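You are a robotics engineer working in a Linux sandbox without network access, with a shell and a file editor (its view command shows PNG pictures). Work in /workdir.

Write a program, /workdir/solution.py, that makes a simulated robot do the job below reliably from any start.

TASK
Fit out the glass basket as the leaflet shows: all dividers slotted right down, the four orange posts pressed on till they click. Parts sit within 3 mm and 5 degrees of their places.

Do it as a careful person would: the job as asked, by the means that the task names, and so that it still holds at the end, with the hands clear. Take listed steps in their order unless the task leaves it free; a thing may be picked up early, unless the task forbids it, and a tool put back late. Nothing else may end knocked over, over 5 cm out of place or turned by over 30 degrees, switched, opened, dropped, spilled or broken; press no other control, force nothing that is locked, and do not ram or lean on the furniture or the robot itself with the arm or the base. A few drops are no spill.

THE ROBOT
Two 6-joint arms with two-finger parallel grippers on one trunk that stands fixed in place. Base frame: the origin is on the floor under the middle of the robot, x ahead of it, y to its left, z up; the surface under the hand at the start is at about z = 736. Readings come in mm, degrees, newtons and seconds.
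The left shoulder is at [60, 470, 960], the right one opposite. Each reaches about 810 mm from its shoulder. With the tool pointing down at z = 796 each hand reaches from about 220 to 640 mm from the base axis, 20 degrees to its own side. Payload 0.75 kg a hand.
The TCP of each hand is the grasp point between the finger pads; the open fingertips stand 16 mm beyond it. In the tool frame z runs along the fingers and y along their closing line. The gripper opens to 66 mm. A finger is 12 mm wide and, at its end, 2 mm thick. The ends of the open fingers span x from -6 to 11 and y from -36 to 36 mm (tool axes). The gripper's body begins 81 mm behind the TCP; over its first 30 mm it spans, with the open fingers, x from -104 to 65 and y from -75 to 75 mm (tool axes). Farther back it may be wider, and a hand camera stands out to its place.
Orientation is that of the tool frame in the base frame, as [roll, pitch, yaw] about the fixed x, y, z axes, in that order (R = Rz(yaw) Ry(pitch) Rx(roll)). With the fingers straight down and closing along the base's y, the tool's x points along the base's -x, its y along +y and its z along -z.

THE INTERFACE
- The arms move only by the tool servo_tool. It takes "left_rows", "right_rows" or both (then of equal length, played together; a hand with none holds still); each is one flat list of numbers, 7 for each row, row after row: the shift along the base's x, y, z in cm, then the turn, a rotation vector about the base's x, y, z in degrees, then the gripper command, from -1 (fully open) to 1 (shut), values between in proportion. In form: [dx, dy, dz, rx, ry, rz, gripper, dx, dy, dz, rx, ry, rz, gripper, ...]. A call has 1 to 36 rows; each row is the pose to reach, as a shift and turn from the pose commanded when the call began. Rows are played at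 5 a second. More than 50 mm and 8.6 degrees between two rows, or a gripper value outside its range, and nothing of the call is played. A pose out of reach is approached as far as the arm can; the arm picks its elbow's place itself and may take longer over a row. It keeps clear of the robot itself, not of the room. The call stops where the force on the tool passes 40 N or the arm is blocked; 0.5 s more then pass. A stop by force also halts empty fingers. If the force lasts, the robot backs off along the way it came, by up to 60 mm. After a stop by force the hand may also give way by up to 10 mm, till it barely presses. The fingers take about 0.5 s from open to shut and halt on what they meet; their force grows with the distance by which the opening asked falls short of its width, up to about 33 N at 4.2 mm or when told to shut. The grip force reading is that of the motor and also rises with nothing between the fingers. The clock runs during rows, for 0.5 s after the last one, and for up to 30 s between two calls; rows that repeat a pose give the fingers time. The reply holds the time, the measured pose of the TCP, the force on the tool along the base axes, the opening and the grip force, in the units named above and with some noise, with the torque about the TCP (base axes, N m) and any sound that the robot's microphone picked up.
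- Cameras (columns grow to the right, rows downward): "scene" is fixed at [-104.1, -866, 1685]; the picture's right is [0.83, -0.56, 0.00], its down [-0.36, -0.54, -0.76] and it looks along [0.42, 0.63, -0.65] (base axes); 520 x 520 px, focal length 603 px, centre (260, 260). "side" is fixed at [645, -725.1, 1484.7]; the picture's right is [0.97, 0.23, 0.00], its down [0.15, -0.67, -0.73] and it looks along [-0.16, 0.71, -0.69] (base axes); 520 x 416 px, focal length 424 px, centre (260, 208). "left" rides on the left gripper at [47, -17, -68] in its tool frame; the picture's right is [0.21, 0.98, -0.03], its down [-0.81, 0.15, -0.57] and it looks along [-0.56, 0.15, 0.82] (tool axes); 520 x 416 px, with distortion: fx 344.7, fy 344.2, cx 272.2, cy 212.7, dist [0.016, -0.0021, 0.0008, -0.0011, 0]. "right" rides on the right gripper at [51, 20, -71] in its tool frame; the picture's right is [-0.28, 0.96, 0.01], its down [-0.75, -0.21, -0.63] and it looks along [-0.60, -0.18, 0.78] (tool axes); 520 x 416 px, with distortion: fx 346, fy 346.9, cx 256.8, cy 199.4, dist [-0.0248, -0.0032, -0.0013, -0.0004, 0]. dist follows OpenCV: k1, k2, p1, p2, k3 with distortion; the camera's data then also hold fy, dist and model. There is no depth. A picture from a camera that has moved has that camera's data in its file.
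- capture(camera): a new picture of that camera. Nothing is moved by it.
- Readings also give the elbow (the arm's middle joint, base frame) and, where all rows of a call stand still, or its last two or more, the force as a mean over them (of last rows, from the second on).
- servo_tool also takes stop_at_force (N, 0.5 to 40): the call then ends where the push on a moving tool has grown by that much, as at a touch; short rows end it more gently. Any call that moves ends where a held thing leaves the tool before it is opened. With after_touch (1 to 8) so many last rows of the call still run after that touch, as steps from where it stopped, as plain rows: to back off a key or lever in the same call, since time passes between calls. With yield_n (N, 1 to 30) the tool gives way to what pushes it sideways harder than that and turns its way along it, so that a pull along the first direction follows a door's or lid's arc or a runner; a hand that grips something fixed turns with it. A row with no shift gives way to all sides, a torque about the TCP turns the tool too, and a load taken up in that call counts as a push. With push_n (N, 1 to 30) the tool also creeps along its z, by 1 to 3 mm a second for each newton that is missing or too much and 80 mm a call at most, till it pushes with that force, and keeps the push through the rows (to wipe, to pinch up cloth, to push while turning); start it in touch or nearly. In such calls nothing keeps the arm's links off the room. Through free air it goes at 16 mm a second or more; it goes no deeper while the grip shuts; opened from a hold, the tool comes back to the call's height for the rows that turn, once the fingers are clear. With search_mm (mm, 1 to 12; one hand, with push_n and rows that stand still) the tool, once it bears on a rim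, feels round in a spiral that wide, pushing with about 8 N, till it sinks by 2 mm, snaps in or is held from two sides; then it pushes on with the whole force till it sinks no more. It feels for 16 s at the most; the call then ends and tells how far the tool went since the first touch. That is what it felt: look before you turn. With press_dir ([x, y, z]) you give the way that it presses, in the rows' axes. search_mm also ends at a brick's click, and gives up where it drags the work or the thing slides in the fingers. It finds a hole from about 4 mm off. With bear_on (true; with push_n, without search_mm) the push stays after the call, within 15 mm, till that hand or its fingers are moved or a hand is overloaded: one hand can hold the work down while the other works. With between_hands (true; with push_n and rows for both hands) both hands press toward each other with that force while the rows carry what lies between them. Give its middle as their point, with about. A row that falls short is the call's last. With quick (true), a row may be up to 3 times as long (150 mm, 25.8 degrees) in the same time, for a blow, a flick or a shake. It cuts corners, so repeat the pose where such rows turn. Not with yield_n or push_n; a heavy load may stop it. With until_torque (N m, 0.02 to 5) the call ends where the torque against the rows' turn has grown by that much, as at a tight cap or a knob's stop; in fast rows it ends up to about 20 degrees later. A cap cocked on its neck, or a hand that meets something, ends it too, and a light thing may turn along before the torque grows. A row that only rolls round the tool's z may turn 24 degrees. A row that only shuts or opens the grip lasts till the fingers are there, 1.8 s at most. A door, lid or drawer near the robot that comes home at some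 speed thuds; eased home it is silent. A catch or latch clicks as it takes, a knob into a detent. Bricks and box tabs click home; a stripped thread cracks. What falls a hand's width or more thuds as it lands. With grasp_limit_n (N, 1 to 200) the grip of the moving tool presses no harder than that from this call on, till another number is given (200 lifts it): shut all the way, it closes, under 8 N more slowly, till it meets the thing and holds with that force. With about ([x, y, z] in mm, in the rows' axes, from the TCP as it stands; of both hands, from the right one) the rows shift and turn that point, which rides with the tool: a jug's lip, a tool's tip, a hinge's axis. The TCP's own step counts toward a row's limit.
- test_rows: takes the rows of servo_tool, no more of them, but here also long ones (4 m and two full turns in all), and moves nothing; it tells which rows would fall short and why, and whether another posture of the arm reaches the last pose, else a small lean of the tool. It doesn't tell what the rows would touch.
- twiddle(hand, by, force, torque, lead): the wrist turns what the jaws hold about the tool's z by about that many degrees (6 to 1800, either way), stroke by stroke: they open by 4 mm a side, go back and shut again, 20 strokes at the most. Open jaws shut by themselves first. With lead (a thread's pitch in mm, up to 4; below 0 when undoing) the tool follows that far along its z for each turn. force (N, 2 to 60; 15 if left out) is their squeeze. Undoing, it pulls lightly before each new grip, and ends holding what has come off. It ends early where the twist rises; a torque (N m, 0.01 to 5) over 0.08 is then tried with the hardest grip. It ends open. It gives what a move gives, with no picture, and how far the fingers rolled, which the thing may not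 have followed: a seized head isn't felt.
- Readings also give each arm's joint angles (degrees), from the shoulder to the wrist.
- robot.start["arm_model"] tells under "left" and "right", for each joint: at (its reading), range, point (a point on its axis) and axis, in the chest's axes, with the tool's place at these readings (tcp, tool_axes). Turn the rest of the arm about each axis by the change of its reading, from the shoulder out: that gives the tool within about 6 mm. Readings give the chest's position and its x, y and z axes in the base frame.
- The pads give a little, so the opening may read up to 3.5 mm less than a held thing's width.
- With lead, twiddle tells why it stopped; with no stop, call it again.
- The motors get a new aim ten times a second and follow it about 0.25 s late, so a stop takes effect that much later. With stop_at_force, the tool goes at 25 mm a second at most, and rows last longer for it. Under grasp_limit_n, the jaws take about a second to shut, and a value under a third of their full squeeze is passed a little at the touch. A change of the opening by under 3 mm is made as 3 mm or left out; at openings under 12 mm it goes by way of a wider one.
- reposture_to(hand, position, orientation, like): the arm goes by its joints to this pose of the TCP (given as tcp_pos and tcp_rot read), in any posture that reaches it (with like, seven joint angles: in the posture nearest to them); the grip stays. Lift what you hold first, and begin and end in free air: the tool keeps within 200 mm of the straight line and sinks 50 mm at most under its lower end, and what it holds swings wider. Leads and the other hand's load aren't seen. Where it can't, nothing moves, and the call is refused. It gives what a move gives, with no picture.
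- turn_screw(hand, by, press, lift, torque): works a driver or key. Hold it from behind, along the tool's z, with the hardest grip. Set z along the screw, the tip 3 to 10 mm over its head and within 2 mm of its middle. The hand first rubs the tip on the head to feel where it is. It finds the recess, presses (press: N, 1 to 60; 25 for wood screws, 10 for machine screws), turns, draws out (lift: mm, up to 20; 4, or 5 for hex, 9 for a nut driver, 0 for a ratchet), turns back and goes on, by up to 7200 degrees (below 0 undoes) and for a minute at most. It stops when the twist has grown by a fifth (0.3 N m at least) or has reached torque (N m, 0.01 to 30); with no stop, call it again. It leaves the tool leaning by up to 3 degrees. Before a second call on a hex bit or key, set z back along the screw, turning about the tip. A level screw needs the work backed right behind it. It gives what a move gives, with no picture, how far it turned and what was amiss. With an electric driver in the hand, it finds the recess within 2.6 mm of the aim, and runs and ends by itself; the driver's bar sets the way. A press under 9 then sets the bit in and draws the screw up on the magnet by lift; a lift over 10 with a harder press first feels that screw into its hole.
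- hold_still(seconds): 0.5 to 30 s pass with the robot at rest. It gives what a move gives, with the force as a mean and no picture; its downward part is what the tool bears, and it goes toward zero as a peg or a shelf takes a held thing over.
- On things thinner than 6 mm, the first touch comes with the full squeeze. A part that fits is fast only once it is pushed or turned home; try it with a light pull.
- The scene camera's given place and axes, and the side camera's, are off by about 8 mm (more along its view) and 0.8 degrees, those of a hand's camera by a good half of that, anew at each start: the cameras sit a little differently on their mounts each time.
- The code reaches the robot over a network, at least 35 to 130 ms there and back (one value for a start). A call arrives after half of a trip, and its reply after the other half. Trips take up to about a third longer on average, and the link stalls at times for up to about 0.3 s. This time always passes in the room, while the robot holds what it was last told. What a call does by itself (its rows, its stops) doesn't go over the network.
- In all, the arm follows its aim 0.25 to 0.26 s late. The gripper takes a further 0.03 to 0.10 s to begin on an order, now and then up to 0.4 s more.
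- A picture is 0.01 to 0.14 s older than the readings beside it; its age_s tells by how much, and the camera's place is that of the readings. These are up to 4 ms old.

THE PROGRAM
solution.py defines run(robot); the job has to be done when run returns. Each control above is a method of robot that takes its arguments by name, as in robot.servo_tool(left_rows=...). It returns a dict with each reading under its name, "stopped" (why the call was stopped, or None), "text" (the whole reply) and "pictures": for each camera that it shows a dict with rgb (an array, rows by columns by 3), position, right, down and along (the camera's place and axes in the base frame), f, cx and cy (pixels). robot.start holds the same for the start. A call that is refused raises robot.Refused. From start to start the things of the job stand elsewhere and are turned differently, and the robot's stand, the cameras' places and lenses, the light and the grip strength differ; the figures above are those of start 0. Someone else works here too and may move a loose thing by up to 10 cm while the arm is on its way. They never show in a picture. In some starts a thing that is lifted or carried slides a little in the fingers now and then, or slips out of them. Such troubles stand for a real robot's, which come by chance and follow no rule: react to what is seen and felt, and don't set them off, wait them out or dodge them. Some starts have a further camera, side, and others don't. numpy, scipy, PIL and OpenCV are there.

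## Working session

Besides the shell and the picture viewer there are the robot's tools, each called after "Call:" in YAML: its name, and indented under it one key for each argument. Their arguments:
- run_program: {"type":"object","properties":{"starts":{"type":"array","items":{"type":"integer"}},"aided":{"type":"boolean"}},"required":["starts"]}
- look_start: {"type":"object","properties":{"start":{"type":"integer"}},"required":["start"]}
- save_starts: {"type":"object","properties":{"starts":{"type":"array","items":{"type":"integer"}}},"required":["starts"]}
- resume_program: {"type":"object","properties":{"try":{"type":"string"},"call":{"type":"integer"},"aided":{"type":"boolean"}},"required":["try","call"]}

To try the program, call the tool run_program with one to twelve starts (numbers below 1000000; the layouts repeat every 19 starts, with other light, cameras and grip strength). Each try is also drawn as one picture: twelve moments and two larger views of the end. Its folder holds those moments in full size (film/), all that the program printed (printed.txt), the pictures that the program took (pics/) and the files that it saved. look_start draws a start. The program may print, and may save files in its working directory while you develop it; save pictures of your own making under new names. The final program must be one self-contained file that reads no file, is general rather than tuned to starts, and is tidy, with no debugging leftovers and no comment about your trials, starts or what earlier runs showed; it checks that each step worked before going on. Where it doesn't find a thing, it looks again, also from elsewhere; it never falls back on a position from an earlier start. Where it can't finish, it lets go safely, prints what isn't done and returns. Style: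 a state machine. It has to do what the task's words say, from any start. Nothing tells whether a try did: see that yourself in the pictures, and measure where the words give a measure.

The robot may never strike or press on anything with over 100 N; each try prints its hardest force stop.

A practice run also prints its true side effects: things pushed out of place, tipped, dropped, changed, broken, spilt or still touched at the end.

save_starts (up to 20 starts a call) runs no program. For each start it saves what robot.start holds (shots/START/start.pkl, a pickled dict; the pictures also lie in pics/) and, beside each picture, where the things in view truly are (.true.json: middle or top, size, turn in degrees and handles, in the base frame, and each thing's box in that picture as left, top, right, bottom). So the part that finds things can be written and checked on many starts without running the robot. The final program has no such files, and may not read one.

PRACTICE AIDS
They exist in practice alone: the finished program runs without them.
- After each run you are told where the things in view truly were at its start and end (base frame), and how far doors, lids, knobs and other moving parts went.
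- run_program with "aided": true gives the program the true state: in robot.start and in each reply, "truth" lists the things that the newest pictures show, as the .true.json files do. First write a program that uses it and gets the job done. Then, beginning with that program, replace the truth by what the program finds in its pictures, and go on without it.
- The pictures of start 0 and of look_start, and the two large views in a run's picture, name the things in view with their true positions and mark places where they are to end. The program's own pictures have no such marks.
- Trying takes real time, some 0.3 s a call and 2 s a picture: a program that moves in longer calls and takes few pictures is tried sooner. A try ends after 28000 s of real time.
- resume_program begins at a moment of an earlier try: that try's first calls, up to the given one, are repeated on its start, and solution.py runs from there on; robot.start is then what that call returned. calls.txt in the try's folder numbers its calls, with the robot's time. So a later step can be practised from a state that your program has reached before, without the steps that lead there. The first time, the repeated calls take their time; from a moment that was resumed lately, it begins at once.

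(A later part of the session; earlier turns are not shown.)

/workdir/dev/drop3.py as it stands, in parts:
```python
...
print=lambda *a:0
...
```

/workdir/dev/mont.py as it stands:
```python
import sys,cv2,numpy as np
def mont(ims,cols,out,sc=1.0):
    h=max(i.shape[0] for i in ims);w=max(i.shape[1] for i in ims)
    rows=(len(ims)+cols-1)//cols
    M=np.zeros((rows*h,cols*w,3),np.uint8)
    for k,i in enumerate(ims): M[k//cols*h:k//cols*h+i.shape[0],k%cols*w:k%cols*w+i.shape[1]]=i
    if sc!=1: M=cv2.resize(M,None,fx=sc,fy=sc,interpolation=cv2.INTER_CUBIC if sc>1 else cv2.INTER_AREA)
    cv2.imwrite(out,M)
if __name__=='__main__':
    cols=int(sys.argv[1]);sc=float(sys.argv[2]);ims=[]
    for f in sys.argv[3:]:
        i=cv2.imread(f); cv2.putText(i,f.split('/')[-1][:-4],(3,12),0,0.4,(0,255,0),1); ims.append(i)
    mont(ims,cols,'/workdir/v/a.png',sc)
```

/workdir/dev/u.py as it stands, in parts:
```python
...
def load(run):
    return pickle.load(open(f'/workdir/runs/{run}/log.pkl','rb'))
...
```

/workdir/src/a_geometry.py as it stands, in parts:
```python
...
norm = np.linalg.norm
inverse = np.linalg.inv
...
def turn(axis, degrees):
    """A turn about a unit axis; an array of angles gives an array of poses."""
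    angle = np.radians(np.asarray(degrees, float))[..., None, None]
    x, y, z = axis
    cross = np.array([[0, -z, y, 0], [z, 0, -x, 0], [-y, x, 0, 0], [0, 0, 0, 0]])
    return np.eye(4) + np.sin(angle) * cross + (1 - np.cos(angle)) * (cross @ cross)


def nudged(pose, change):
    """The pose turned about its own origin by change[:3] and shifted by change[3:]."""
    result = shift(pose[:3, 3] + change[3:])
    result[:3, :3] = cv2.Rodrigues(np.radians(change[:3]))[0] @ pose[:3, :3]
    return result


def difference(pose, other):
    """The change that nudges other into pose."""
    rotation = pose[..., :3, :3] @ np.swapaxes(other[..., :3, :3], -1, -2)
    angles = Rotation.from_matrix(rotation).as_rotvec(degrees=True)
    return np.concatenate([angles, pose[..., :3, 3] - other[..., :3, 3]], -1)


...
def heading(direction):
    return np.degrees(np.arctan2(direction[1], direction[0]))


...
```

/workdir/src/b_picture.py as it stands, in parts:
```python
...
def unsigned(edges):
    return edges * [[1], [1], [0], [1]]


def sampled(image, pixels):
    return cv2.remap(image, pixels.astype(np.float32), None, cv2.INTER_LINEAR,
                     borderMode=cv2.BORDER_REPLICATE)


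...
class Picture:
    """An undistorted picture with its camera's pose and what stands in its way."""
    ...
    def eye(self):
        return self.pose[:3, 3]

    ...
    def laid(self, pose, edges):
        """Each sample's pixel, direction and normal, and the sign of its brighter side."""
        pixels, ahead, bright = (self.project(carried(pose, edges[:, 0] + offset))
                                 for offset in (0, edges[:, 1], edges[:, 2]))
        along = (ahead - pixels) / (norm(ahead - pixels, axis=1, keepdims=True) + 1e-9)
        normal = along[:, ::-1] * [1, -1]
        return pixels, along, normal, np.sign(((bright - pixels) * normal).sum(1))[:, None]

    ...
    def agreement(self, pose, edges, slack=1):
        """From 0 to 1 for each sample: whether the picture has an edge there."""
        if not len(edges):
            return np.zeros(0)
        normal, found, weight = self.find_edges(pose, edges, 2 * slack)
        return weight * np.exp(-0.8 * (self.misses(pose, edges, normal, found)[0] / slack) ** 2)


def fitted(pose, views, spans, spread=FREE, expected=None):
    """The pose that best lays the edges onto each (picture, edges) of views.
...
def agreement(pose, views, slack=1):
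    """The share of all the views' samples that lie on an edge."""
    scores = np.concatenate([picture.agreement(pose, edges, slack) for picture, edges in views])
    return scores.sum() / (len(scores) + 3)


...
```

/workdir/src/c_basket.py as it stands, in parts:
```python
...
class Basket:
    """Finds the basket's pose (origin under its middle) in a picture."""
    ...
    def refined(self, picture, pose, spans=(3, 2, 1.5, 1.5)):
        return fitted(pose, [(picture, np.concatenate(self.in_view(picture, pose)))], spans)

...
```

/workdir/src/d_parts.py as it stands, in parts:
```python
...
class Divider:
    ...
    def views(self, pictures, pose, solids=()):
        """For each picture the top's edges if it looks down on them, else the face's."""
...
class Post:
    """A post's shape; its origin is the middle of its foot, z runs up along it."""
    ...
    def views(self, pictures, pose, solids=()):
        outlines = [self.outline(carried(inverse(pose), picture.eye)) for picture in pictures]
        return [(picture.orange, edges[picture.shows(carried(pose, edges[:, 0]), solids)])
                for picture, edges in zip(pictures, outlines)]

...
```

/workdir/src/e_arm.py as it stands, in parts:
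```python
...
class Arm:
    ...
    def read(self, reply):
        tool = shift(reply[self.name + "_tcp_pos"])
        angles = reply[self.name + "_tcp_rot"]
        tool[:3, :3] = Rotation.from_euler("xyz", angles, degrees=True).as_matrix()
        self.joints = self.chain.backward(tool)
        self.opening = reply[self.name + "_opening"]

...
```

```bash
cd /workdir && tail -n +331 src/f_job.py; cat dev/rec.py
```

```text
        _, pull = cheapest((lacks(self.home @ shift(-pull * X)), pull) for pull in pulls)
        return self.home @ shift(-(pull + min(pull, 15)) * X)

    def post_laid_better(self):
        """The post in the hand, lying where a post once stood so that it is easy to take."""
        options = []
        for stand, yaw in itertools.product(self.stands, range(0, 360, 20)):
            post = FallenPost(self.basket.scale)
            post.pose = post.lying(stand + RADIUS * post.scale * Z, yaw)
            post.in_hand = self.holder.load.in_hand
            if easiest(self.holder, post, post.pose, inverse(post.in_hand))[0] < EASY:
                picks = pickings(self.arms, [post], self.crowd, [post.colour])
                options += offers(self.arms, self.steps[0], self.pose, picks).values()
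        return cheapest(options).part if options else self.holder.load

    def step_done(self):
        step = self.steps.pop(0)
        self.basket.contents.append((step.seat, step.part.boxes))
        self.troubles = 0
        for arm in self.arms:
            arm.heard = ""
        return self.choosing

    def after_trouble(self):
        self.troubles += 1
        if self.troubles < PATIENCE:
            return self.recovering
        return self.finishing if self.troubles < PATIENCE + 3 else None

    # ---- states ----

    def calibrating(self):
        """Find the basket, and learn from its grid where each arm truly is."""
        left, right = self.arms
        sights, misses = [], []
        self.park(left)
        for arm, views in ((left, CALIBRATION_VIEWS[:-1]), (right, CALIBRATION_VIEWS),
                           (left, CALIBRATION_VIEWS[-1:])):
            self.park(arm.other)
            mirror = np.array([1, arm.side, 1])
            for eye, target, spin in views:
                middle = self.pose[:3, 3] if sights else WORK + 2 * self.aside
                arm.swing(arm.viewpoint(middle + mirror * eye, middle + mirror * target,
                                        spin * arm.side))
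                found = self.sight(arm, bool(sights))
                if found:
                    sights.append(found[0])
                    self.pose, scale, misses = calibrate(self.arms, sights, found[1],
                                                         self.basket.scale)
                    self.table, self.basket = self.pose, Basket(scale)
        note('cal', self.pose[:3, 3], heading(self.pose[:3, 0]), self.basket.scale * 354.6, misses)
        for a in self.arms: note(a.offsets, difference(a.camera, a.mount), a.balance)
        keep('basket', pose=self.pose, scale=self.basket.scale)
        good = [sight[0] for sight, miss in zip(sights, misses) if miss < 2]
        if min(good.count(left), good.count(right)) < 5 or misses[-1] > 4:
            raise Trouble("the sights of the basket are too few or disagree")
        self.steps, self.troubles = leaflet_steps(self.basket.scale), 0
        self.calibrated = True
        return self.surveying

    def surveying(self):
        """Find the parts that stand on both sides of the basket."""
        self.parts, self.tray_scans = [], []
        for arm in self.arms:
            side = self.table @ shift([-10, 350 * arm.side, 0])
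            self.tray_scans.append(self.scan(arm, side))
            pictures = [picture.behind([(self.pose, self.basket.bulk)])
                        for picture in self.tray_scans[-1]]
            self.parts += standing_dividers(pictures, side, self.basket.scale)
            self.parts += standing_posts(pictures, side, self.basket.scale)
        self.stands = self.stands or [part.pose[:3, 3] for part in self.parts
                                      if isinstance(part, Post)]
        note('found', [part.colour for part in self.parts])
        keep('survey', parts=[(p.colour, p.pose) for p in self.parts], basket=self.pose, contents=list(self.basket.contents))
        return self.searching if self.missing and self.basket_scans else self.choosing

    def searching(self):
        """A part is missing from the trays: see whether it is at its seat, or has fallen."""
        if self.is_home(sum(self.basket_scans, [])):
            return self.step_done()
        part = copy.copy(self.steps[0].part)
        if part.pose is None:
            part = fallen_part(part, self.basket_scans + self.tray_scans, self.pose, self.crowd)
            if part is None:
                return self.choosing
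        self.parts.append(part)
        over_basket = [(self.pose, self.basket.bulk * [0.97, 0.97, 2])]
        if clearance(carried(part.pose, [NONE, *part.corners]), over_basket) > 0:
            return self.searching if self.missing else self.choosing
        self.plan = cheapest(pickings(self.arms, [part], self.solids, [part.colour]))
        return self.picking

    def choosing(self):
        """Take the leaflet's next step, and choose the part, the hand and the grip for it."""
        if norm(self.drawn) > 20 and all(step.at_home for step in self.steps):
            self.goal = self.home
            return self.sliding_basket
        if not self.steps:
            return self.finishing
        if self.missing and not self.troubles:
            raise Trouble("a part is missing")
        note('====', self.steps[0].name)
        colours = [step.part.colour for step in self.steps]
        picks = list(pickings(self.arms, self.parts, self.solids, colours[:1]))
        like = self.steps[:colours.count(colours[0])]
        plans = schedule(self.arms, like, self.pose, self.home, picks)
        if None in plans:
            picks = list(pickings(self.arms, self.parts, self.solids, colours))

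            def lacks(pose):
                return [not plan for plan in schedule(self.arms, self.steps, pose, self.home, picks)]

            self.goal = self.place_for_basket(lacks)
            if lacks(self.goal)[:len(like)] < [not plan for plan in plans]:
                return self.sliding_basket
        self.plan = plans[0]
        if self.plan is None:
            raise Trouble(f"no part is in reach for the {self.steps[0].name}")
        note('plan', self.plan.cost, self.plan.arm.name, self.plan.grip.pose[:3, 3], np.degrees(np.arcsin(self.plan.grip.pose[0, 2])), self.plan.part.pose[:3, 3])
        return self.picking

    def sliding_basket(self):
        """Draw the basket near by its front wall, or push it back to its place."""
        wall = np.array([-(INNER + OUTER) / 2, 0, RIM]) * self.basket.scale
        options = []
        for arm, lean in itertools.product(self.arms, range(0, 31, 10)):
            hold = hand_pose(wall - 6 * Z, -90 * arm.side, lean) @ shift(-4 * X)
            strain = max(arm.strain(raised(pose, rise) @ hold)
                         for pose in (self.pose, self.goal) for rise in (0, 90))
            options += [] if arm.load else [(strain + lean / 200, arm, hold)]
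        _, arm, hold = cheapest(options)
        note('slide basket', difference(self.goal, self.pose), arm.name, _)
        self.park(arm.other)
        self.travel(arm, raised(self.pose @ hold, 60))
        if not arm.other.load:
            self.watch(arm.other, carried(self.pose, self.basket.rims[::20, 0]), self.pose[:3, 1])
        self.follow_basket([arm.photograph() for arm in self.arms if not arm.load])
        arm.asked = 30
        arm.settle(raised(self.pose @ hold, 40), 2)
        arm.slide(self.pose @ hold, 10)
        arm.set_fingers(0, 4)
        note('wall', arm.opening)
        if not arm.holds:
            raise Trouble("the fingers missed the basket's wall")
        home, way = self.home, norm(self.goal[:3, 3] - self.pose[:3, 3])
        try:
            arm.slide(self.goal @ hold, 5, free=False)
            arm.follow([arm.joints], free=False)
        finally:
            slid = levelled(arm.tool @ inverse(hold))
            self.pose = raised(slid, home[2, 3] - slid[2, 3])
            self.drawn = self.pose[:3, 3] - home[:3, 3]
        self.let_go(arm)
        self.follow_basket([arm.photograph() for arm in self.arms if not arm.load])
        note('off goal', difference(self.pose, self.goal))
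        self.drawn = self.pose[:3, 3] - home[:3, 3]
        if norm(self.goal[:3, 3] - self.pose[:3, 3]) > 0.8 * way:
            raise Trouble("the basket has hardly moved")
        return self.carrying if self.holder else self.choosing

    def picking(self):
        """Look at the part from close by, grip it and lift it clear."""
        _, arm, grip, part = self.plan
        _, tool = easiest(arm, part, part.pose, grip.pose, 100)
        hold = inverse(part.pose) @ tool
        self.park(arm.other)
        back = 20 * isinstance(part, Post)
        self.travel(arm, tool @ shift([back, 0, (75 - back * tool[2, 0]) / tool[2, 2]]))
        self.parts.remove(part)
        pose = part.followed(arm.photograph().behind(self.crowd if part.fallen else []))
        if pose is None and (part.fallen or self.troubles < 2):
            raise Trouble("the part is no longer where it was")
        part.pose = part.pose if pose is None else pose
        arm.asked = grip.opening
        self.take(arm, part, lambda: part.pose, hold, grip.width)
        if isinstance(part, Post) and norm(part.pose[:3, 3] - self.seat[:3, 3]) < 10:
            self.watch(arm.other, carried(self.seat, part.corners), tool[:3, 1])
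            return self.pressing
        arm.slide(backed(arm.tool, 30), 6, free=False)
        self.rise(arm)
        return self.carrying

    def carrying(self):
        """See whether the hand can put its part in, the way it holds it."""
        arm, part = self.holder, self.holder.load
        if not arm.holds:
            raise Trouble("the part has left the hand")
        strain, tool = self.approach()
        note('carry strain', strain)
        if strain < 1.08 and part.held_aright:
            return self.slotting if isinstance(part, Divider) else self.pegging

        def lacks(pose):
            return not any(placings(self.arms, self.steps[0], pose))

        if lacks(self.pose):
            self.goal = self.place_for_basket(lacks)
            return self.sliding_basket
        if isinstance(part, Divider):
            return self.handing_over
        if self.plan.part.fallen:
            arm.load = self.post_laid_better()
        return self.setting_down

    def handing_over(self):
        """Pass the divider to the other hand, in the air."""
        giver, taker, part = self.holder, self.holder.other, self.holder.load
        held = inverse(part.in_hand)
        grips = ([(put.cost, put.grip) for put in placings([taker], self.steps[0], self.pose)]
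                 or [(grip.cost + grip.pose[0, 3] / 50, grip) for grip in part.puts])
        options = []
        for spin in turn(Z, part.spins):
            holds = ((cost, spin @ grip.pose) for cost, grip in grips)
            cost, hold = cheapest(
                (cost + max(0, 30 - gap(hand_balls(held), hand_balls(hold))) / 20, hold)
                for cost, hold in holds)
            strain, meeting = meeting_place(giver, held, hold, self.pose[2, 3] + 230)
            options.append((cost + strain ** 4, meeting, hold))
        _, meeting, hold = cheapest(options)
        note('meet', meeting[:3, 3], _, hold[:3, 3], np.degrees(np.arcsin(hold[0, 2])), gap(hand_balls(held), hand_balls(hold)), giver.strain(meeting @ held), taker.strain(meeting @ hold))
        self.park(taker)
        self.travel(giver, meeting @ held)
        self.watch(taker, carried(meeting, part.outer[::4, 0]), meeting[:3, 1])
        self.look_at_load(giver)
        taker.swing(backed(giver.tool @ part.in_hand @ hold, 60) @ shift(-30 * Z))
        taker.asked = 30
        self.take(taker, part, lambda: giver.tool @ part.in_hand, hold, part.size[1])
        giver.set_fingers(min(giver.opening + 27, WIDE))
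        giver.slide(backed(giver.tool, 40) @ shift(-30 * Z), 12)
        return self.carrying

    def slotting(self):
        """Lead the divider's ends into their guides, the farther one first, and lower it."""
        arm, part = self.holder, self.holder.load
        _, tool = self.approach()
        seat = inverse(self.pose) @ tool @ part.in_hand
        self.park(arm.other)
        self.travel(arm, raised(tool, part.entry + 30))
        around = carried(raised(self.seat, part.entry + 20), part.outer[::4, 0] * [1, 1, 1.4])
        self.watch(arm.other, around, self.seat[:3, 1])
        self.follow_basket(self.look_at_load(arm))
        away = -np.sign(carried(inverse(part.in_hand), NONE)[0])

        def held(height, ahead=0.0, dip=0.0):
            """The tool's pose with the divider's foot at this height over the rim."""
            foot = shift(-part.size[2] * Z)
            return (self.pose @ seat @ foot @ shift([away * ahead, 0, part.entry + height])
                    @ turn(Y, away * dip) @ inverse(part.in_hand @ foot))

        arm.slide(held(15, -2, 2.8), 6)
        arm.settle(held(15, -2, 2.8), 1.5, lever=200)
        note('over slot', difference(arm.tool, held(15, -2, 2.8)))
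        arm.follow([arm.joints_for(held(*stage)) for stage in (
            (8, -2, 2.8), (2, -2, 2.8), (0, -2, 2.8), (0, 1.5, 2.8), (0, 1.5, 2.8), (-4, 1.5, 1.8),
            (-8, 1.5, 0.8), (-12, 0.5, 0))], free=False)
        self.check_entry(arm)
        arm.slide(held(-part.entry - 3 - 2 * self.troubles), 6, free=False)
        note('down', difference(arm.tool, held(-part.entry)), last(arm.name + '_force'))
        self.let_go(arm)
        arm.set_fingers(WIDE)
        return self.checking

    def pegging(self):
        """Set the post on its peg."""
        arm, part = self.holder, self.holder.load
        _, tool = self.approach()
        seat = inverse(self.pose) @ tool @ part.in_hand
        self.park(arm.other)
        self.travel(arm, raised(tool, part.entry + 20))
        self.watch(arm.other, carried(self.seat, part.corners), tool[:3, 1])
        self.follow_basket(self.look_at_load(arm))
        tool = self.pose @ seat @ inverse(part.in_hand)
        arm.slide(raised(tool, part.entry + 5), 6)
        arm.settle(raised(tool, part.entry + 5), 0.8, lever=40)
        note('over peg', difference(arm.tool, raised(tool, part.entry + 5)))
        arm.slide(raised(tool, 6), 6, free=False)
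        return self.pressing

    def pressing(self):
        """Press the post, ever harder, till it clicks."""
        arm = self.holder
        tool = arm.tool
        for force in (22, 34, 46, 58, 70):
            if not self.clicked:
                self.check_entry(arm)
                arm.press(force)
        self.let_go(arm)
        self.travel(arm, arm.viewpoint(carried(tool, [70, 0, -190]), self.seat[:3, 3] + 20 * Z,
                                       yaw=heading(tool[:3, 1]) - 90))
        return self.checking

    def checking(self):
        """See that the part is home, now that the hand is off it."""
        pictures = [arm.photograph() for arm in self.arms]
        self.follow_basket(pictures)
        if not self.is_home(pictures):
            raise Trouble("the part is not home")
        return self.step_done()

    def setting_down(self):
        """Put the part back where it was taken from, or else leave it at its seat."""
        arm, part = self.holder, self.holder.load
        options = (easiest(arm, part, place, inverse(part.in_hand))
                   for place in (part.pose, raised(self.seat, part.entry)))
        _, tool = cheapest((max(strain, 1.1), tool) for strain, tool in options)
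        self.park(arm.other)
        self.travel(arm, raised(tool, 30))
        arm.settle(raised(tool, 30), 1.5)
        arm.slide(tool, 6, free=False)
        self.let_go(arm)
        return self.after_trouble()

    def recovering(self):
        """Get both hands clear and find the basket again; then go on from what there is."""
        for arm in self.arms:
            arm.ease_off()
            if self.clicked or not (arm.load and arm.holds):
                self.let_go(arm)
        for arm in sorted(self.arms, key=lambda arm: arm is self.holder):
            self.park(arm)
        if not self.calibrated:
            return self.calibrating
        self.basket_scans = [self.scan(arm, self.pose @ shift(90 * arm.side * Y))
                             for arm in self.arms if not arm.load]
        self.follow_basket(sum(self.basket_scans, []))
        return self.carrying if self.holder else self.surveying

    def finishing(self):
        """Leave with empty hands, clear of the work."""
        if self.holder and self.holder.holds and not self.clicked and self.troubles <= PATIENCE:
            self.setting_down()
        for arm in self.arms:
            arm.ease_off()
            self.let_go(arm)
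        for arm in self.arms:
            self.park(arm)


def run(robot):
    job = Job(robot)
    state = job.calibrating
    while state:
        try:
            state = state()
        except (Trouble, robot.Refused, ValueError, cv2.error) as trouble:
            print(f"{state.__name__}: {trouble}")
            note('TROUBLE', state.__name__, trouble, '' if isinstance(trouble, Trouble) else _tb.format_exc())
            state = job.after_trouble()
    for step in job.steps:
        print("Not done:", step.name)


# ---- development recorder ----
import pickle as _pk, time as _time, traceback as _tb
np.set_printoptions(precision=2,suppress=True,linewidth=220)
_NOTES=[];_LOG=[]
def note(*a):
    _NOTES.append(f'[{len(_LOG)}] '+' '.join(f'{x:.2f}' if isinstance(x,float) else str(x) for x in a))
_KEPT=[]
def keep(tag,**kw): _KEPT.append((len(_LOG),tag,kw))
class _Rec:
    def __init__(s,r): s.r=r;s.start=r.start;s.Refused=r.Refused;s.truth=r.start.get('truth')
    def __getattr__(s,name):
        def f(**kw):
            o=getattr(s.r,name)(**kw);d=dict(o);s.truth=o.get('truth')
            d['pictures']={c:dict(p,rgb=cv2.imencode('.png',p['rgb'])[1]) for c,p in o.get('pictures',{}).items()}
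            _LOG.append((name,kw,d))
            odd={k:v for k,v in o.items() if v and not any(k.endswith(x) for x in('angles','text','elbow','taken','torque','_rot','force','_pos','position','z of','pictures','time_s','axes','opening','truth','so far'))}
            if odd: note('REPLY',odd)
            return o
        return f
_run=run
def run(robot):
    t=_time.time()
    try: _run(_Rec(robot))
    except BaseException:
        note(_tb.format_exc());print(_tb.format_exc()[-200:])
    finally:
        note('real',_time.time()-t,'cpu',_time.process_time())
        open('notes.txt','w').write('\n'.join(_NOTES)+'\n')
        _pk.dump((robot.start,_LOG,_KEPT),open('log.pkl','wb'))
def last(key): return _LOG[-1][2].get(key)
```

```bash
cd /workdir && cat dev/u.py dev/ed.py t29.py vc.py vm.py st.py; ls runs | tr '\n' ' '; df -h . | tail -1
```

```text
import pickle,numpy as np,cv2,sys,glob,json,time
sys.path.insert(0,'/workdir/dev')
from mont import mont
np.set_printoptions(precision=2,suppress=True,linewidth=200)
def note(*a): print(*[f"{x:.2f}" if isinstance(x,(float,np.floating)) else x for x in a])
def keep(*a,**k): pass
for _f in sorted(glob.glob('/workdir/src/*.py')): exec(compile(open(_f).read(),_f,'exec'))
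def load(run):
    return pickle.load(open(f'/workdir/runs/{run}/log.pkl','rb'))
def raw(entry):
    c,p=list(entry[2]['pictures'].items())[0]
    return c,dict(p,rgb=cv2.imdecode(p['rgb'],1))
def shots(run):
    st,L,K=load(run);out=[]
    for n,tag,kw in K:
        if 'tool' in kw and L[n-1][0]=='capture':
            c,p=raw(L[n-1]);P=Picture(p,kw.get('balance',1));P.pose=kw['pose'];P.tool=kw['tool'];P.opening=kw['opening'];P.tag=tag;P.name=c;P.n=n;P.truth=L[n-1][2].get('truth')
            P.blockers=kw.get('blockers',[(P.tool,finger_boxes(P.opening))]);P.kw=kw;out.append(P)
    return out,{t:kw for n,t,kw in K}
def canvas(P,sc=1,gamma=0.7):
    im=(np.clip(P.rgb[...,::-1]/255,0,1)**gamma*255).astype(np.uint8)
    return cv2.resize(im,None,fx=sc,fy=sc,interpolation=cv2.INTER_CUBIC) if sc!=1 else im.copy()
def dots(im,P,pts,sc=1,col=(0,255,0),r=0):
    for u,v in np.reshape(P.project(np.array(pts,float)),(-1,2)):
        if abs(u)<3000 and abs(v)<3000:
            cv2.circle(im,(int(round((u+.5)*sc-.5)),int(round((v+.5)*sc-.5))),r,col,-1)
    return im
def label(im,t): cv2.putText(im,str(t),(3,14),0,0.5,(0,255,0),1);return im
def show(ims,cols=3,sc=1.0,out='/workdir/v/a.png'): mont(ims,cols,out,sc)
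def crop(P,c,sc,w=320,gamma=1.0):
    u,v=P.project(np.array(c,float))
    M=np.array([[sc,0,w/2-u*sc],[0,sc,w/2-v*sc]])
    im=cv2.warpAffine(canvas(P,1,gamma),M,(w,w),flags=cv2.INTER_CUBIC)
    def d(pts,col=(0,255,0),r=1):
        for p in P.project(pts): cv2.circle(im,tuple(int(a) for a in np.clip(np.round(M@[*p,1]),-999,9999)),r,col,-1)
    return im,d
ring=lambda r,z,n=12:np.array([[r*np.cos(a),r*np.sin(a),z] for a in np.arange(n)*2*np.pi/n])
def layout(s):
    out=[]
    for n in range(s,60,19):
        for f in glob.glob(f'/workdir/shots/{n}/pics/*.true.json'):
            for t in json.load(open(f))['things']:
                if not any(o['name']==t['name'] and norm(np.subtract(o['centre'],t['centre']))<8 for o in out): out.append(t)
    return out
class Fake:
    def __init__(s,n): s.start=pickle.load(open(f'/workdir/shots/{n}/start.pkl','rb'))
import re
class F:
    def __init__(s,n):
        import glob
        s.p=glob.glob(f'/workdir/src/{n}*')[0];s.s=open(s.p).read()
    def rep(s,a,b,n=1):
        assert s.s.count(a)>=1 and (n!=1 or s.s.count(a)==1),(s.s.count(a),a[:80]);s.s=s.s.replace(a,b);s.save();return s
    def span(s,name,after=''):
        o=s.s.index(after) if after else 0
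        m=re.compile(r'^( *)(@[\w.]+\n *)?(def|class) '+name+r'\b',re.M).search(s.s,o);assert m,name
        e=re.compile(r'\n\n+(?= {0,%d}\S)'%len(m[1])).search(s.s,m.end())
        return m.start(),(e.start()+1 if e else len(s.s.rstrip('\n'))+1)
    def fn(s,name,new,after=''):
        a,b=s.span(name,after);new=new.strip('\n')
        s.s=s.s[:a]+new+'\n'+s.s[b:] if new else s.s[:a].rstrip('\n')+'\n'+s.s[b:];s.save();return s
    def add(s,name,new,after=''):
        a,b=s.span(name,after);new=new.strip('\n');s.s=s.s[:b]+('\n' if new[0]==' ' else '\n\n')+new+'\n'+s.s[b:];s.save();return s
    def get(s,name,after=''):
        a,b=s.span(name,after);return s.s[a:b]
    def save(s): open(s.p,'w').write(s.s)
exec(open('dev/u.py').read())
for a in sys.argv[1:]:
    run,n=a.split(':');n=int(n);run=run.replace('/','_start')
    S,K=shots(run);st,L,KK=load(run);k=K['basket']['scale'];own,other=[P for P in S if P.n<=n][-2:]
    kw=[kw for m,t,kw in KK if t=='held' and m==n][0]
    l=[l for l in open(f'runs/{run}/notes.txt') if l.startswith(f'[{n}] in fingers')][0];dlt=np.array(l.split('[')[2].strip(']\n').split(),float)
    exp=kw['pose']@inverse(nudged(np.eye(4),dlt));D=Divider(kw['colour'],k);D.in_hand=inverse(own.tool)@exp
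    print(a,end=' ');D.in_fingers(own,other,own.tool,[(kw['basket'],Basket(k).boxes)])
# crops round the held post: python3 vc.py run:n ...
exec(open('dev/u.py').read())
ims=[]
for a in sys.argv[1:]:
    run,n=a.split(':');n=int(n);run=run.replace('/','_start');S,K=shots(run);st,L,KK=load(run);k=K['basket']['scale']
    kw=[kw for m,t,kw in KK if t=='held' and m==n]
    pose=kw[0]['pose'] if kw else None
    for P in [P for P in S if P.n<=n][-2 if kw else -1:]:
        c=carried(pose,20*Z) if kw else carried(P.tool,[-20,0,75]);im,d=crop(P,c,min(4,norm(c-P.eye)/90),260,0.7)
        if kw: d(carried(pose,Post(k).outline(carried(inverse(pose),P.eye))[:,0]),r=0)
        ims.append(label(im,f'{a} {P.name}'))
show(ims,6)
# montage across runs: python3 vm.py [s0.8] run:n,n-m ...
exec(open('dev/u.py').read())
sel=sys.argv[1:];sc=1.0;cols=3
if sel[0].startswith('s'): sc=float(sel[0][1:]);sel=sel[1:];cols=int(3.2/sc)
ims=[]
for a in sel:
    run,ns=a.split(':');run=run.replace('/','_start')
    S,K=shots(run);st,L,KK=load(run);k=K['basket']['scale'] if 'basket' in K else 1
    want=lambda n:any((int(a.split('-')[0])<=n<=int(a.split('-')[-1])) for a in ns.split(','))
    for P in S:
        if not want(P.n): continue
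        im=canvas(P)
        for n,tag,kw in KK:
            if tag in('held','seated') and 0<=n-P.n<=1:
                part=Post(k) if kw['colour']=='orange' else Divider(kw['colour'],k);eye=carried(inverse(kw['pose']),P.eye)
                e=part.outline(eye) if kw['colour']=='orange' else part.face(eye) if tag=='held' and abs(eye[1])>40 else part.top
                P.blockers=P.blockers[:2];p=carried(kw['pose'],e[:,0]);dots(im,P,p[P.shows(p)],col=(0,255,0))
        ims.append(label(im,f'{run} {P.n} {P.name}'))
show(ims,min(cols,len(ims)),sc)
# odd events in the notes of runs
import glob,re,sys,numpy as np
for f in sorted(glob.glob(f'runs/{sys.argv[1]}*/notes.txt')):
    L=open(f).read().split('\n');print('==',f[5:-10],'snaps',sum('snap' in l for l in L))
    for i,l in enumerate(L):
        v=[float(x) for x in re.findall(r'-?\d+\.\d*',l)];o=0
        if '] entry' in l and (max(v[:2])>3.3 or v[3]>0): o=1
        if '] basket' in l and max(map(abs,v))>3.5: o=1
        if 'TROUBLE' in l or 'Error' in l or ('REPLY' in l and "{'heard': 'snap'}" not in l) or 'is_at' in l: o=1
        if 'followed' in l and (v[0]<0.6 or max(map(abs,v[1:]))>3 or ('divider' in l and int(l.split()[-1])>7)): o=1
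        if '] seated' in l and (v[0]<0.66 or abs(v[1])>1.8): o=1
        if '] in fingers' in l and (max(map(abs,v[-3:]))>9 or abs(v[-5])>6 or v[0]<0.5): o=1
        if '] press 44' in l or '] press 52' in l: o=1
        if '] found' in l and l.count(',')!=11: o=1
        if '] cal' in l and (max(v[5:])>1.5 or len(v)<20): o=1
        if '] carry strain' in l and v and 0.97<v[0]<1.08: o=1
        if o: print('  ',re.sub(' +',' ',l)[:140])
002_start5 003_start0 004_start0 004_start5 004_start6 004_start9 005_start0 005_start9 007_start0 007_start9 008_start0 008_start7 009_start0 009_start7 010_start1 010_start2 010_start3 010_start4 010_start5 010_start6 010_start8 010_start9 011_start10 011_start11 011_start12 011_start13 011_start14 011_start15 011_start16 011_start17 011_start18 011_start20 011_start21 011_start3 012_start24 012_start28 012_start34 012_start36 013_start14 013_start16 013_start4 013_start8 014_start14 014_start16 014_start4 014_start8 015_start24 015_start28 015_start34 015_start36 016_start100 016_start101 016_start102 016_start103 016_start104 016_start105 016_start106 016_start107 016_start108 016_start109 016_start110 016_start111 017_start12 017_start14 017_start16 017_start7 018_start14 018_start16 018_start7 018_start8 019_start1 019_start15 019_start4 019_start8 020_start12 020_start2 020_start5 020_start9 /dev/vda        252G  8.7G   73G  11% /
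```

```bash
cd /workdir && grep -n -A22 '^\[66[0-9]\]' runs/020_start2/notes.txt | head -60 | cut -c1-150; grep -h 'in fingers' runs/020_start12/notes.txt | tail -8; python3 vc.py 020/2:677 020/2:682 020/2:686 020/2:705
```

```text
307:[663] post followed 0.96 [ 0.   -0.   -0.   -0.36  0.11 -0.01]
308:[669] at part [-0.08  0.28  0.03  0.39 -0.37 -0.11]
309-[670] shut 21.10 [ 0.26 -0.03 -0.26  2.31  0.18  1.18]
310-[672] carry strain 0.53
311-[677] in fingers 0.62 1 [ 0.07 -0.63  0.    3.86 -1.56 -5.23]
312-[677] basket [ 0.32 -1.35 -0.93]
313-[679] over peg [-0.01 -0.08  0.25 -0.43  0.21 -0.38]
314-[682] in fingers 0.89 1 [-0.01 -0.12 -0.   -4.7   1.35  5.13]
315-[682] basket [-0.08  0.19 -0.24]
316-[682] entry [3.7  4.37] 0.53 0.63
317-[683] press 22 [2.1, 0.4, 17.1]
318-[686] in fingers 0.54 1 [ 0.1  -1.56  0.   -6.08 -0.96  8.23]
319-[686] basket [ 0.06  0.11 -0.75]
320-[686] entry [ 4.47 18.27] -13.80 -13.63
321-[686] TROUBLE pressing the part has not entered its seat 
322-[699] basket [-0.02 -0.05  0.61]
323-[699] carry strain 0.65
324-[705] in fingers 0.73 1 [ 0.03 -0.7  -0.   -8.76 -0.57  9.5 ]
325-[705] basket [-0.1  -0.11  0.42]
326-[707] over peg [-0.34 -0.18 -0.02 -0.4  -0.   -1.21]
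327-[710] in fingers 0.69 1 [-0.03  0.14 -0.   -3.5   0.5   4.56]
328-[710] basket [0.12 0.29 0.17]
329-[710] entry [2.01 0.2 ] 6.63 6.80
330-[710] TROUBLE pressing the part has not entered its seat 
[509] in fingers 0.74 1 [-0.   -0.24 -0.   -0.83  0.11  0.95]
[521] in fingers 0.73 1 [-0.   -0.12  0.    2.1   0.21  1.16]
[540] in fingers 0.75 1 [-0.04 -0.61 -0.    0.12  0.26 -0.36]
[552] in fingers 0.75 1 [ 0.   -0.07  0.    0.25  0.   -0.22]
[571] in fingers 0.73 1 [-0.01 -0.24 -0.    0.37 -0.03 -0.4 ]
[583] in fingers 0.75 1 [-0.01 -0.32  0.   -0.26 -0.04  0.48]
[602] in fingers 0.73 1 [-0.02 -0.3   0.   -0.38  0.04  0.32]
[614] in fingers 0.74 1 [-0.01 -0.25  0.   -0.54 -0.17  0.62]
```

View /workdir/v/a.png

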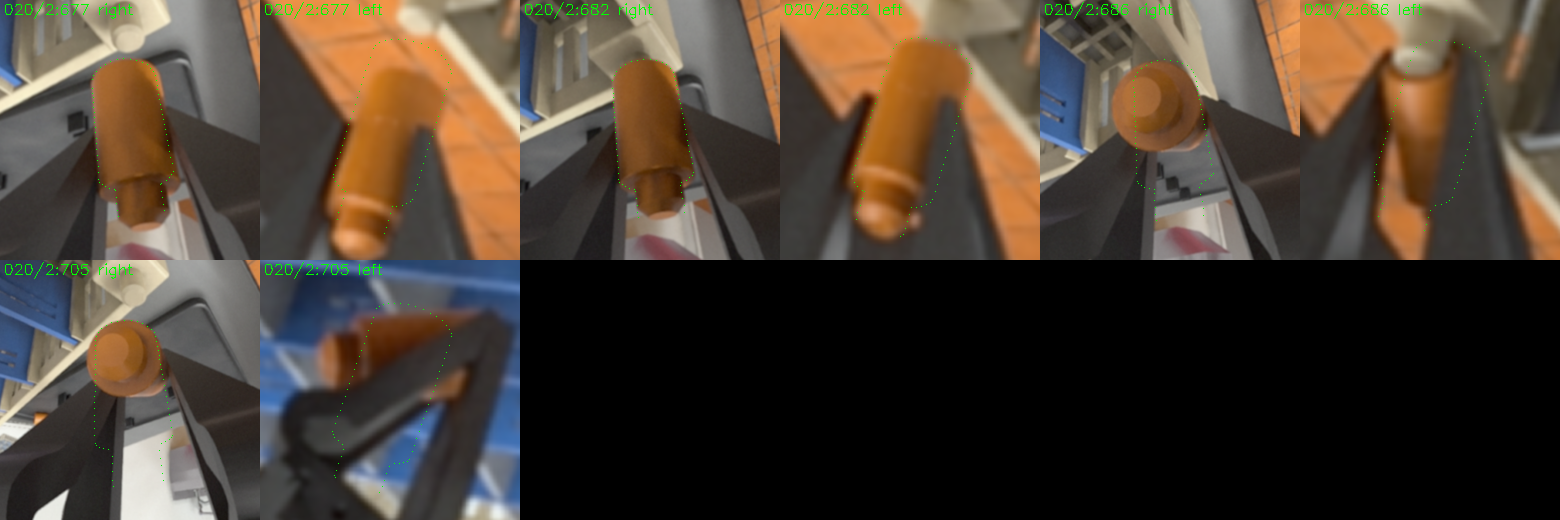

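```bash
cd /workdir && cat > t30.py <<'E'
# collect post-in-hand views -> /workdir/v/posts.pkl (small: png + poses)
exec(open('dev/u.py').read())
import os
out=[]
for d in sorted(glob.glob('runs/01[3-9]*')+glob.glob('runs/02*')):
    run=d[5:]
    if not os.path.exists(d+'/log.pkl'): continue
    st,L,KK=load(run);ks=[kw['scale'] for n,t,kw in KK if t=='basket']
    if not ks: continue
    N=open(d+'/notes.txt').read().split('\n')
    sh={n:kw for n,t,kw in KK if t=='shot'}
    for n,t,kw in KK:
        if t=='held' and kw['colour']=='orange':
            l=[l for l in N if l.startswith(f'[{n}] in fingers')][0];dlt=np.array(l.split('[')[2].strip(']\n').split(),float)
            pics=[(list(L[m-1][2]['pictures'].values())[0],sh[m]) for m in (n-1,n)]
            out.append(dict(run=run,n=n,k=ks[0],pics=pics,pose=kw['pose'],basket=kw.get('basket'),dlt=dlt,truth=L[n-1][2].get('truth')))
pickle.dump(out,open('v/posts.pkl','wb'));print(len(out))
E
time python3 t30.py; ls -la v/posts.pkl
```

```text
254
-rw-r--r-- 1 agent agent 156301823 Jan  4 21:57 v/posts.pkl
real	0m9.400s
user	0m2.020s
sys	0m1.639s
```

```bash
cd /workdir && cat > dev/pv.py <<'E'
def postviews():
    for e in pickle.load(open('v/posts.pkl','rb')):
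        P=[]
        for p,kw in e['pics']:
            q=Picture(dict(p,rgb=cv2.imdecode(p['rgb'],1)),kw.get('balance',1));q.pose=kw['pose'];q.tool=kw['tool'];q.blockers=kw['blockers'][:2];P.append(q)
        tool=P[0].tool;ac=turn(Z,heading((inverse(tool)@e['pose'])[1,:3])-90)
        e['guess']=e['pose']@ac@inverse(nudged(np.eye(4),e['dlt']));e['tool']=tool
        e['solids']=[(e['basket'],Basket(e['k']).boxes)] if e['basket'] is not None else []
        e['id']=e['run'].replace('_start','/')+':'+str(e['n'])
        yield e,P
E
cat > t31.py <<'E'
exec(open('dev/u.py').read());exec(open('dev/pv.py').read())
def sides(pic,pose,edges,width):
    pixels,_,normal,sign=pic.laid(pose,edges)
    reach=sign*normal*(1+width*pic.focal[0]/norm(pic.eye-pose[:3,3]))
    return sampled(pic.gray,np.array([pixels+reach,pixels-reach]))
for e,P in postviews():
    part=Post(e['k']);g=e['guess'];sp=(0.2,1.5,1e-3,3,0.5,3);row=[]
    for mode in (0,1):
        if mode: pose,_=part.refined(P,g,sp,e['solids'])
        else:
            pose=g
            for spans in ((6,4),(3,2,1.5)):
                pose=fitted(pose,[(p,unsigned(ed)) for p,(_,ed) in zip(P,part.views(P,pose,e['solids']))],spans,sp,g)
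        V=part.views(P,pose,e['solids'])
        ag=[agreement(pose,[(p,unsigned(ed))],s) for p,(_,ed),s in zip(P,V,(2,1))]
        ins=[(sides(o,pose,ed,1.5)[0]>30).mean() if len(ed) else 0 for o,ed in V]
        d=difference(inverse(g)@pose,np.eye(4))
        row.append(f"ag {ag[0]:.2f} {ag[1]:.2f} in {ins[0]:.2f} {ins[1]:.2f} n {len(V[0][1])} {len(V[1][1])} d {d[1]:5.1f} {d[3]:5.1f} {d[4]:5.1f} {d[5]:5.1f}")
    print(f"{e['id']:13s}",' | '.join(row))
E
time python3 t31.py > /tmp/t31.txt; awk '{printf "%s %s %s %s\n",$3,$4,$18,$19}' /tmp/t31.txt | python3 -c "
import sys,numpy as np
a=np.loadtxt(sys.stdin);print(np.percentile(a,[0,2,5,10,25,50,90],axis=0).round(2))"; awk '($3<0.6||$18<0.6||$4<0.5||$19<0.5||($13-$28)^2+($15-$30)^2>1)' /tmp/t31.txt | head -70
```

```text
[[0.19 0.16 0.34 0.17]
 [0.36 0.29 0.47 0.3 ]
 [0.51 0.46 0.52 0.42]
 [0.64 0.59 0.63 0.59]
 [0.7  0.7  0.7  0.69]
 [0.77 0.76 0.77 0.76]
 [0.85 0.86 0.85 0.86]]
015/28:346    ag 0.66 0.65 in 0.97 1.00 n 29 15 d  -0.1   0.2   0.2  -1.3 | ag 0.53 0.75 in 0.93 1.00 n 28 15 d   0.3   0.3   0.2  -0.2
016/100:310   ag 0.67 0.52 in 0.91 1.00 n 32 25 d   1.6  -0.4  -0.1  -0.4 | ag 0.62 0.51 in 0.88 1.00 n 33 25 d   1.0   0.4  -0.1  -1.2
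016/108:379   ag 0.60 0.51 in 0.95 1.00 n 40 27 d   0.2  -0.3   0.0  -0.4 | ag 0.66 0.52 in 0.88 1.00 n 40 25 d   0.1  -1.7  -0.1   1.3
016/108:415   ag 0.68 0.49 in 0.97 1.00 n 30 16 d  -1.7   1.4   0.3  -1.5 | ag 0.73 0.56 in 0.96 1.00 n 28 14 d  -0.9   1.1   0.4   0.6
016/109:321   ag 0.79 0.39 in 0.89 0.91 n 36 22 d   0.1  -1.4  -0.1   0.8 | ag 0.79 0.39 in 0.89 0.91 n 36 22 d   0.1  -1.4  -0.1   0.8
016/111:323   ag 0.64 0.71 in 0.69 1.00 n 35 24 d  -1.2   0.3  -0.3  -0.2 | ag 0.82 0.76 in 0.94 1.00 n 32 22 d  -1.2   0.3  -0.4   2.1
019/1:799     ag 0.41 0.74 in 0.74 1.00 n 54 61 d   1.7   1.7  -0.2  -0.3 | ag 0.71 0.74 in 0.69 1.00 n 54 61 d   0.5   2.9   0.2  -1.1
019/4:809     ag 0.77 0.57 in 0.81 1.00 n 43 18 d   0.8  -1.8   0.3   1.2 | ag 0.72 0.50 in 0.86 0.83 n 42 18 d   1.0  -0.7   0.1   0.0
020/12:485    ag 0.31 0.43 in 0.81 0.89 n 31 27 d   0.1  -1.0   0.1   3.2 | ag 0.41 0.33 in 0.69 0.63 n 36 30 d  -0.3  -4.3   0.1   3.2
020/12:490    ag 0.42 0.27 in 0.67 0.62 n 36 26 d   0.0  -1.0   0.1   1.7 | ag 0.51 0.26 in 0.78 0.83 n 32 24 d  -0.2  -0.3   0.2   3.7
020/12:509    ag 0.51 0.35 in 0.81 0.95 n 31 21 d  -0.2  -0.6   0.3   0.6 | ag 0.52 0.37 in 0.81 0.95 n 31 21 d  -0.2  -0.8   0.1   0.9
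020/12:521    ag 0.35 0.32 in 0.42 0.68 n 33 19 d  -0.1  -0.5  -0.2   0.3 | ag 0.50 0.25 in 0.83 1.00 n 29 16 d   0.0   1.2   0.0   2.0
020/12:540    ag 0.51 0.29 in 0.83 1.00 n 29 20 d  -0.1  -0.8   0.1   0.5 | ag 0.52 0.41 in 0.83 1.00 n 29 21 d  -0.5   0.3   0.3  -0.5
020/12:552    ag 0.51 0.30 in 0.81 1.00 n 27 19 d  -0.2  -1.7  -0.5   2.1 | ag 0.48 0.43 in 0.83 1.00 n 29 20 d  -0.1   0.3   0.0  -0.3
020/12:571    ag 0.50 0.49 in 0.82 1.00 n 28 13 d  -0.2  -0.3   0.1   0.0 | ag 0.49 0.59 in 0.83 1.00 n 29 12 d  -0.3   0.4  -0.1  -0.3
020/12:583    ag 0.45 0.59 in 0.82 1.00 n 28 12 d  -1.0  -0.5   0.2   0.6 | ag 0.50 0.59 in 0.83 1.00 n 29 12 d  -0.3  -0.3  -0.0   0.5
020/12:602    ag 0.50 0.38 in 0.82 1.00 n 28 18 d  -0.3  -0.3   0.0   0.3 | ag 0.49 0.38 in 0.82 1.00 n 28 18 d  -0.3  -0.4   0.0   0.3
020/12:614    ag 0.52 0.43 in 0.82 1.00 n 28 16 d  -0.6  -2.4  -0.6   2.7 | ag 0.49 0.35 in 0.82 1.00 n 28 17 d  -0.3  -0.7  -0.2   0.8
020/2:677     ag 0.78 0.69 in 0.97 1.00 n 32 28 d  -0.0  -1.2  -0.2   0.0 | ag 0.65 0.30 in 1.00 1.00 n 32 49 d  -0.5   3.8  -1.6  -5.2
020/2:682     ag 0.79 0.62 in 0.97 1.00 n 31 36 d   0.1  -3.9   1.1   4.1 | ag 0.78 0.77 in 0.97 1.00 n 32 40 d  -0.1  -4.7   1.4   5.1
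020/2:686     ag 0.19 0.16 in 0.50 0.67 n 26 6 d  -0.1  -0.4  -0.2   1.8 | ag 0.34 0.47 in 0.76 1.00 n 34 18 d  -1.6  -6.1  -0.9   8.3
020/2:705     ag 0.27 0.26 in 0.62 0.29 n 34 21 d   0.3   0.1  -0.2  -1.6 | ag 0.47 0.30 in 0.79 0.67 n 39 21 d  -0.8  -8.9  -0.5   9.7
020/2:710     ag 0.49 0.47 in 0.82 0.65 n 38 17 d  -0.1   0.8  -0.2  -0.2 | ag 0.44 0.39 in 0.75 0.86 n 40 14 d   0.1  -3.6   0.5   4.7
020/2:746     ag 0.36 0.20 in 0.70 0.62 n 40 13 d  -0.5  -0.4   0.6   0.6 | ag 0.43 0.17 in 0.71 0.62 n 41 13 d  -0.4  -2.2   0.3   0.3
020/2:788     ag 0.28 0.19 in 0.32 1.00 n 41 12 d   0.2   2.4  -0.1  -1.6 | ag 0.42 0.29 in 0.78 1.00 n 32 10 d   0.3   3.2  -0.6   6.3
020/9:526     ag 0.56 0.70 in 0.47 1.00 n 36 51 d  -0.2  -0.1  -0.2   0.1 | ag 0.55 0.71 in 0.50 1.00 n 36 51 d  -0.1  -0.1  -0.2   0.1
020/9:530     ag 0.61 0.70 in 0.58 1.00 n 36 50 d  -0.2   0.2   0.1  -0.2 | ag 0.58 0.70 in 0.53 1.00 n 36 50 d  -0.4   0.1  -0.1   0.0
real	0m19.802s
user	0m20.255s
sys	0m0.855s
```

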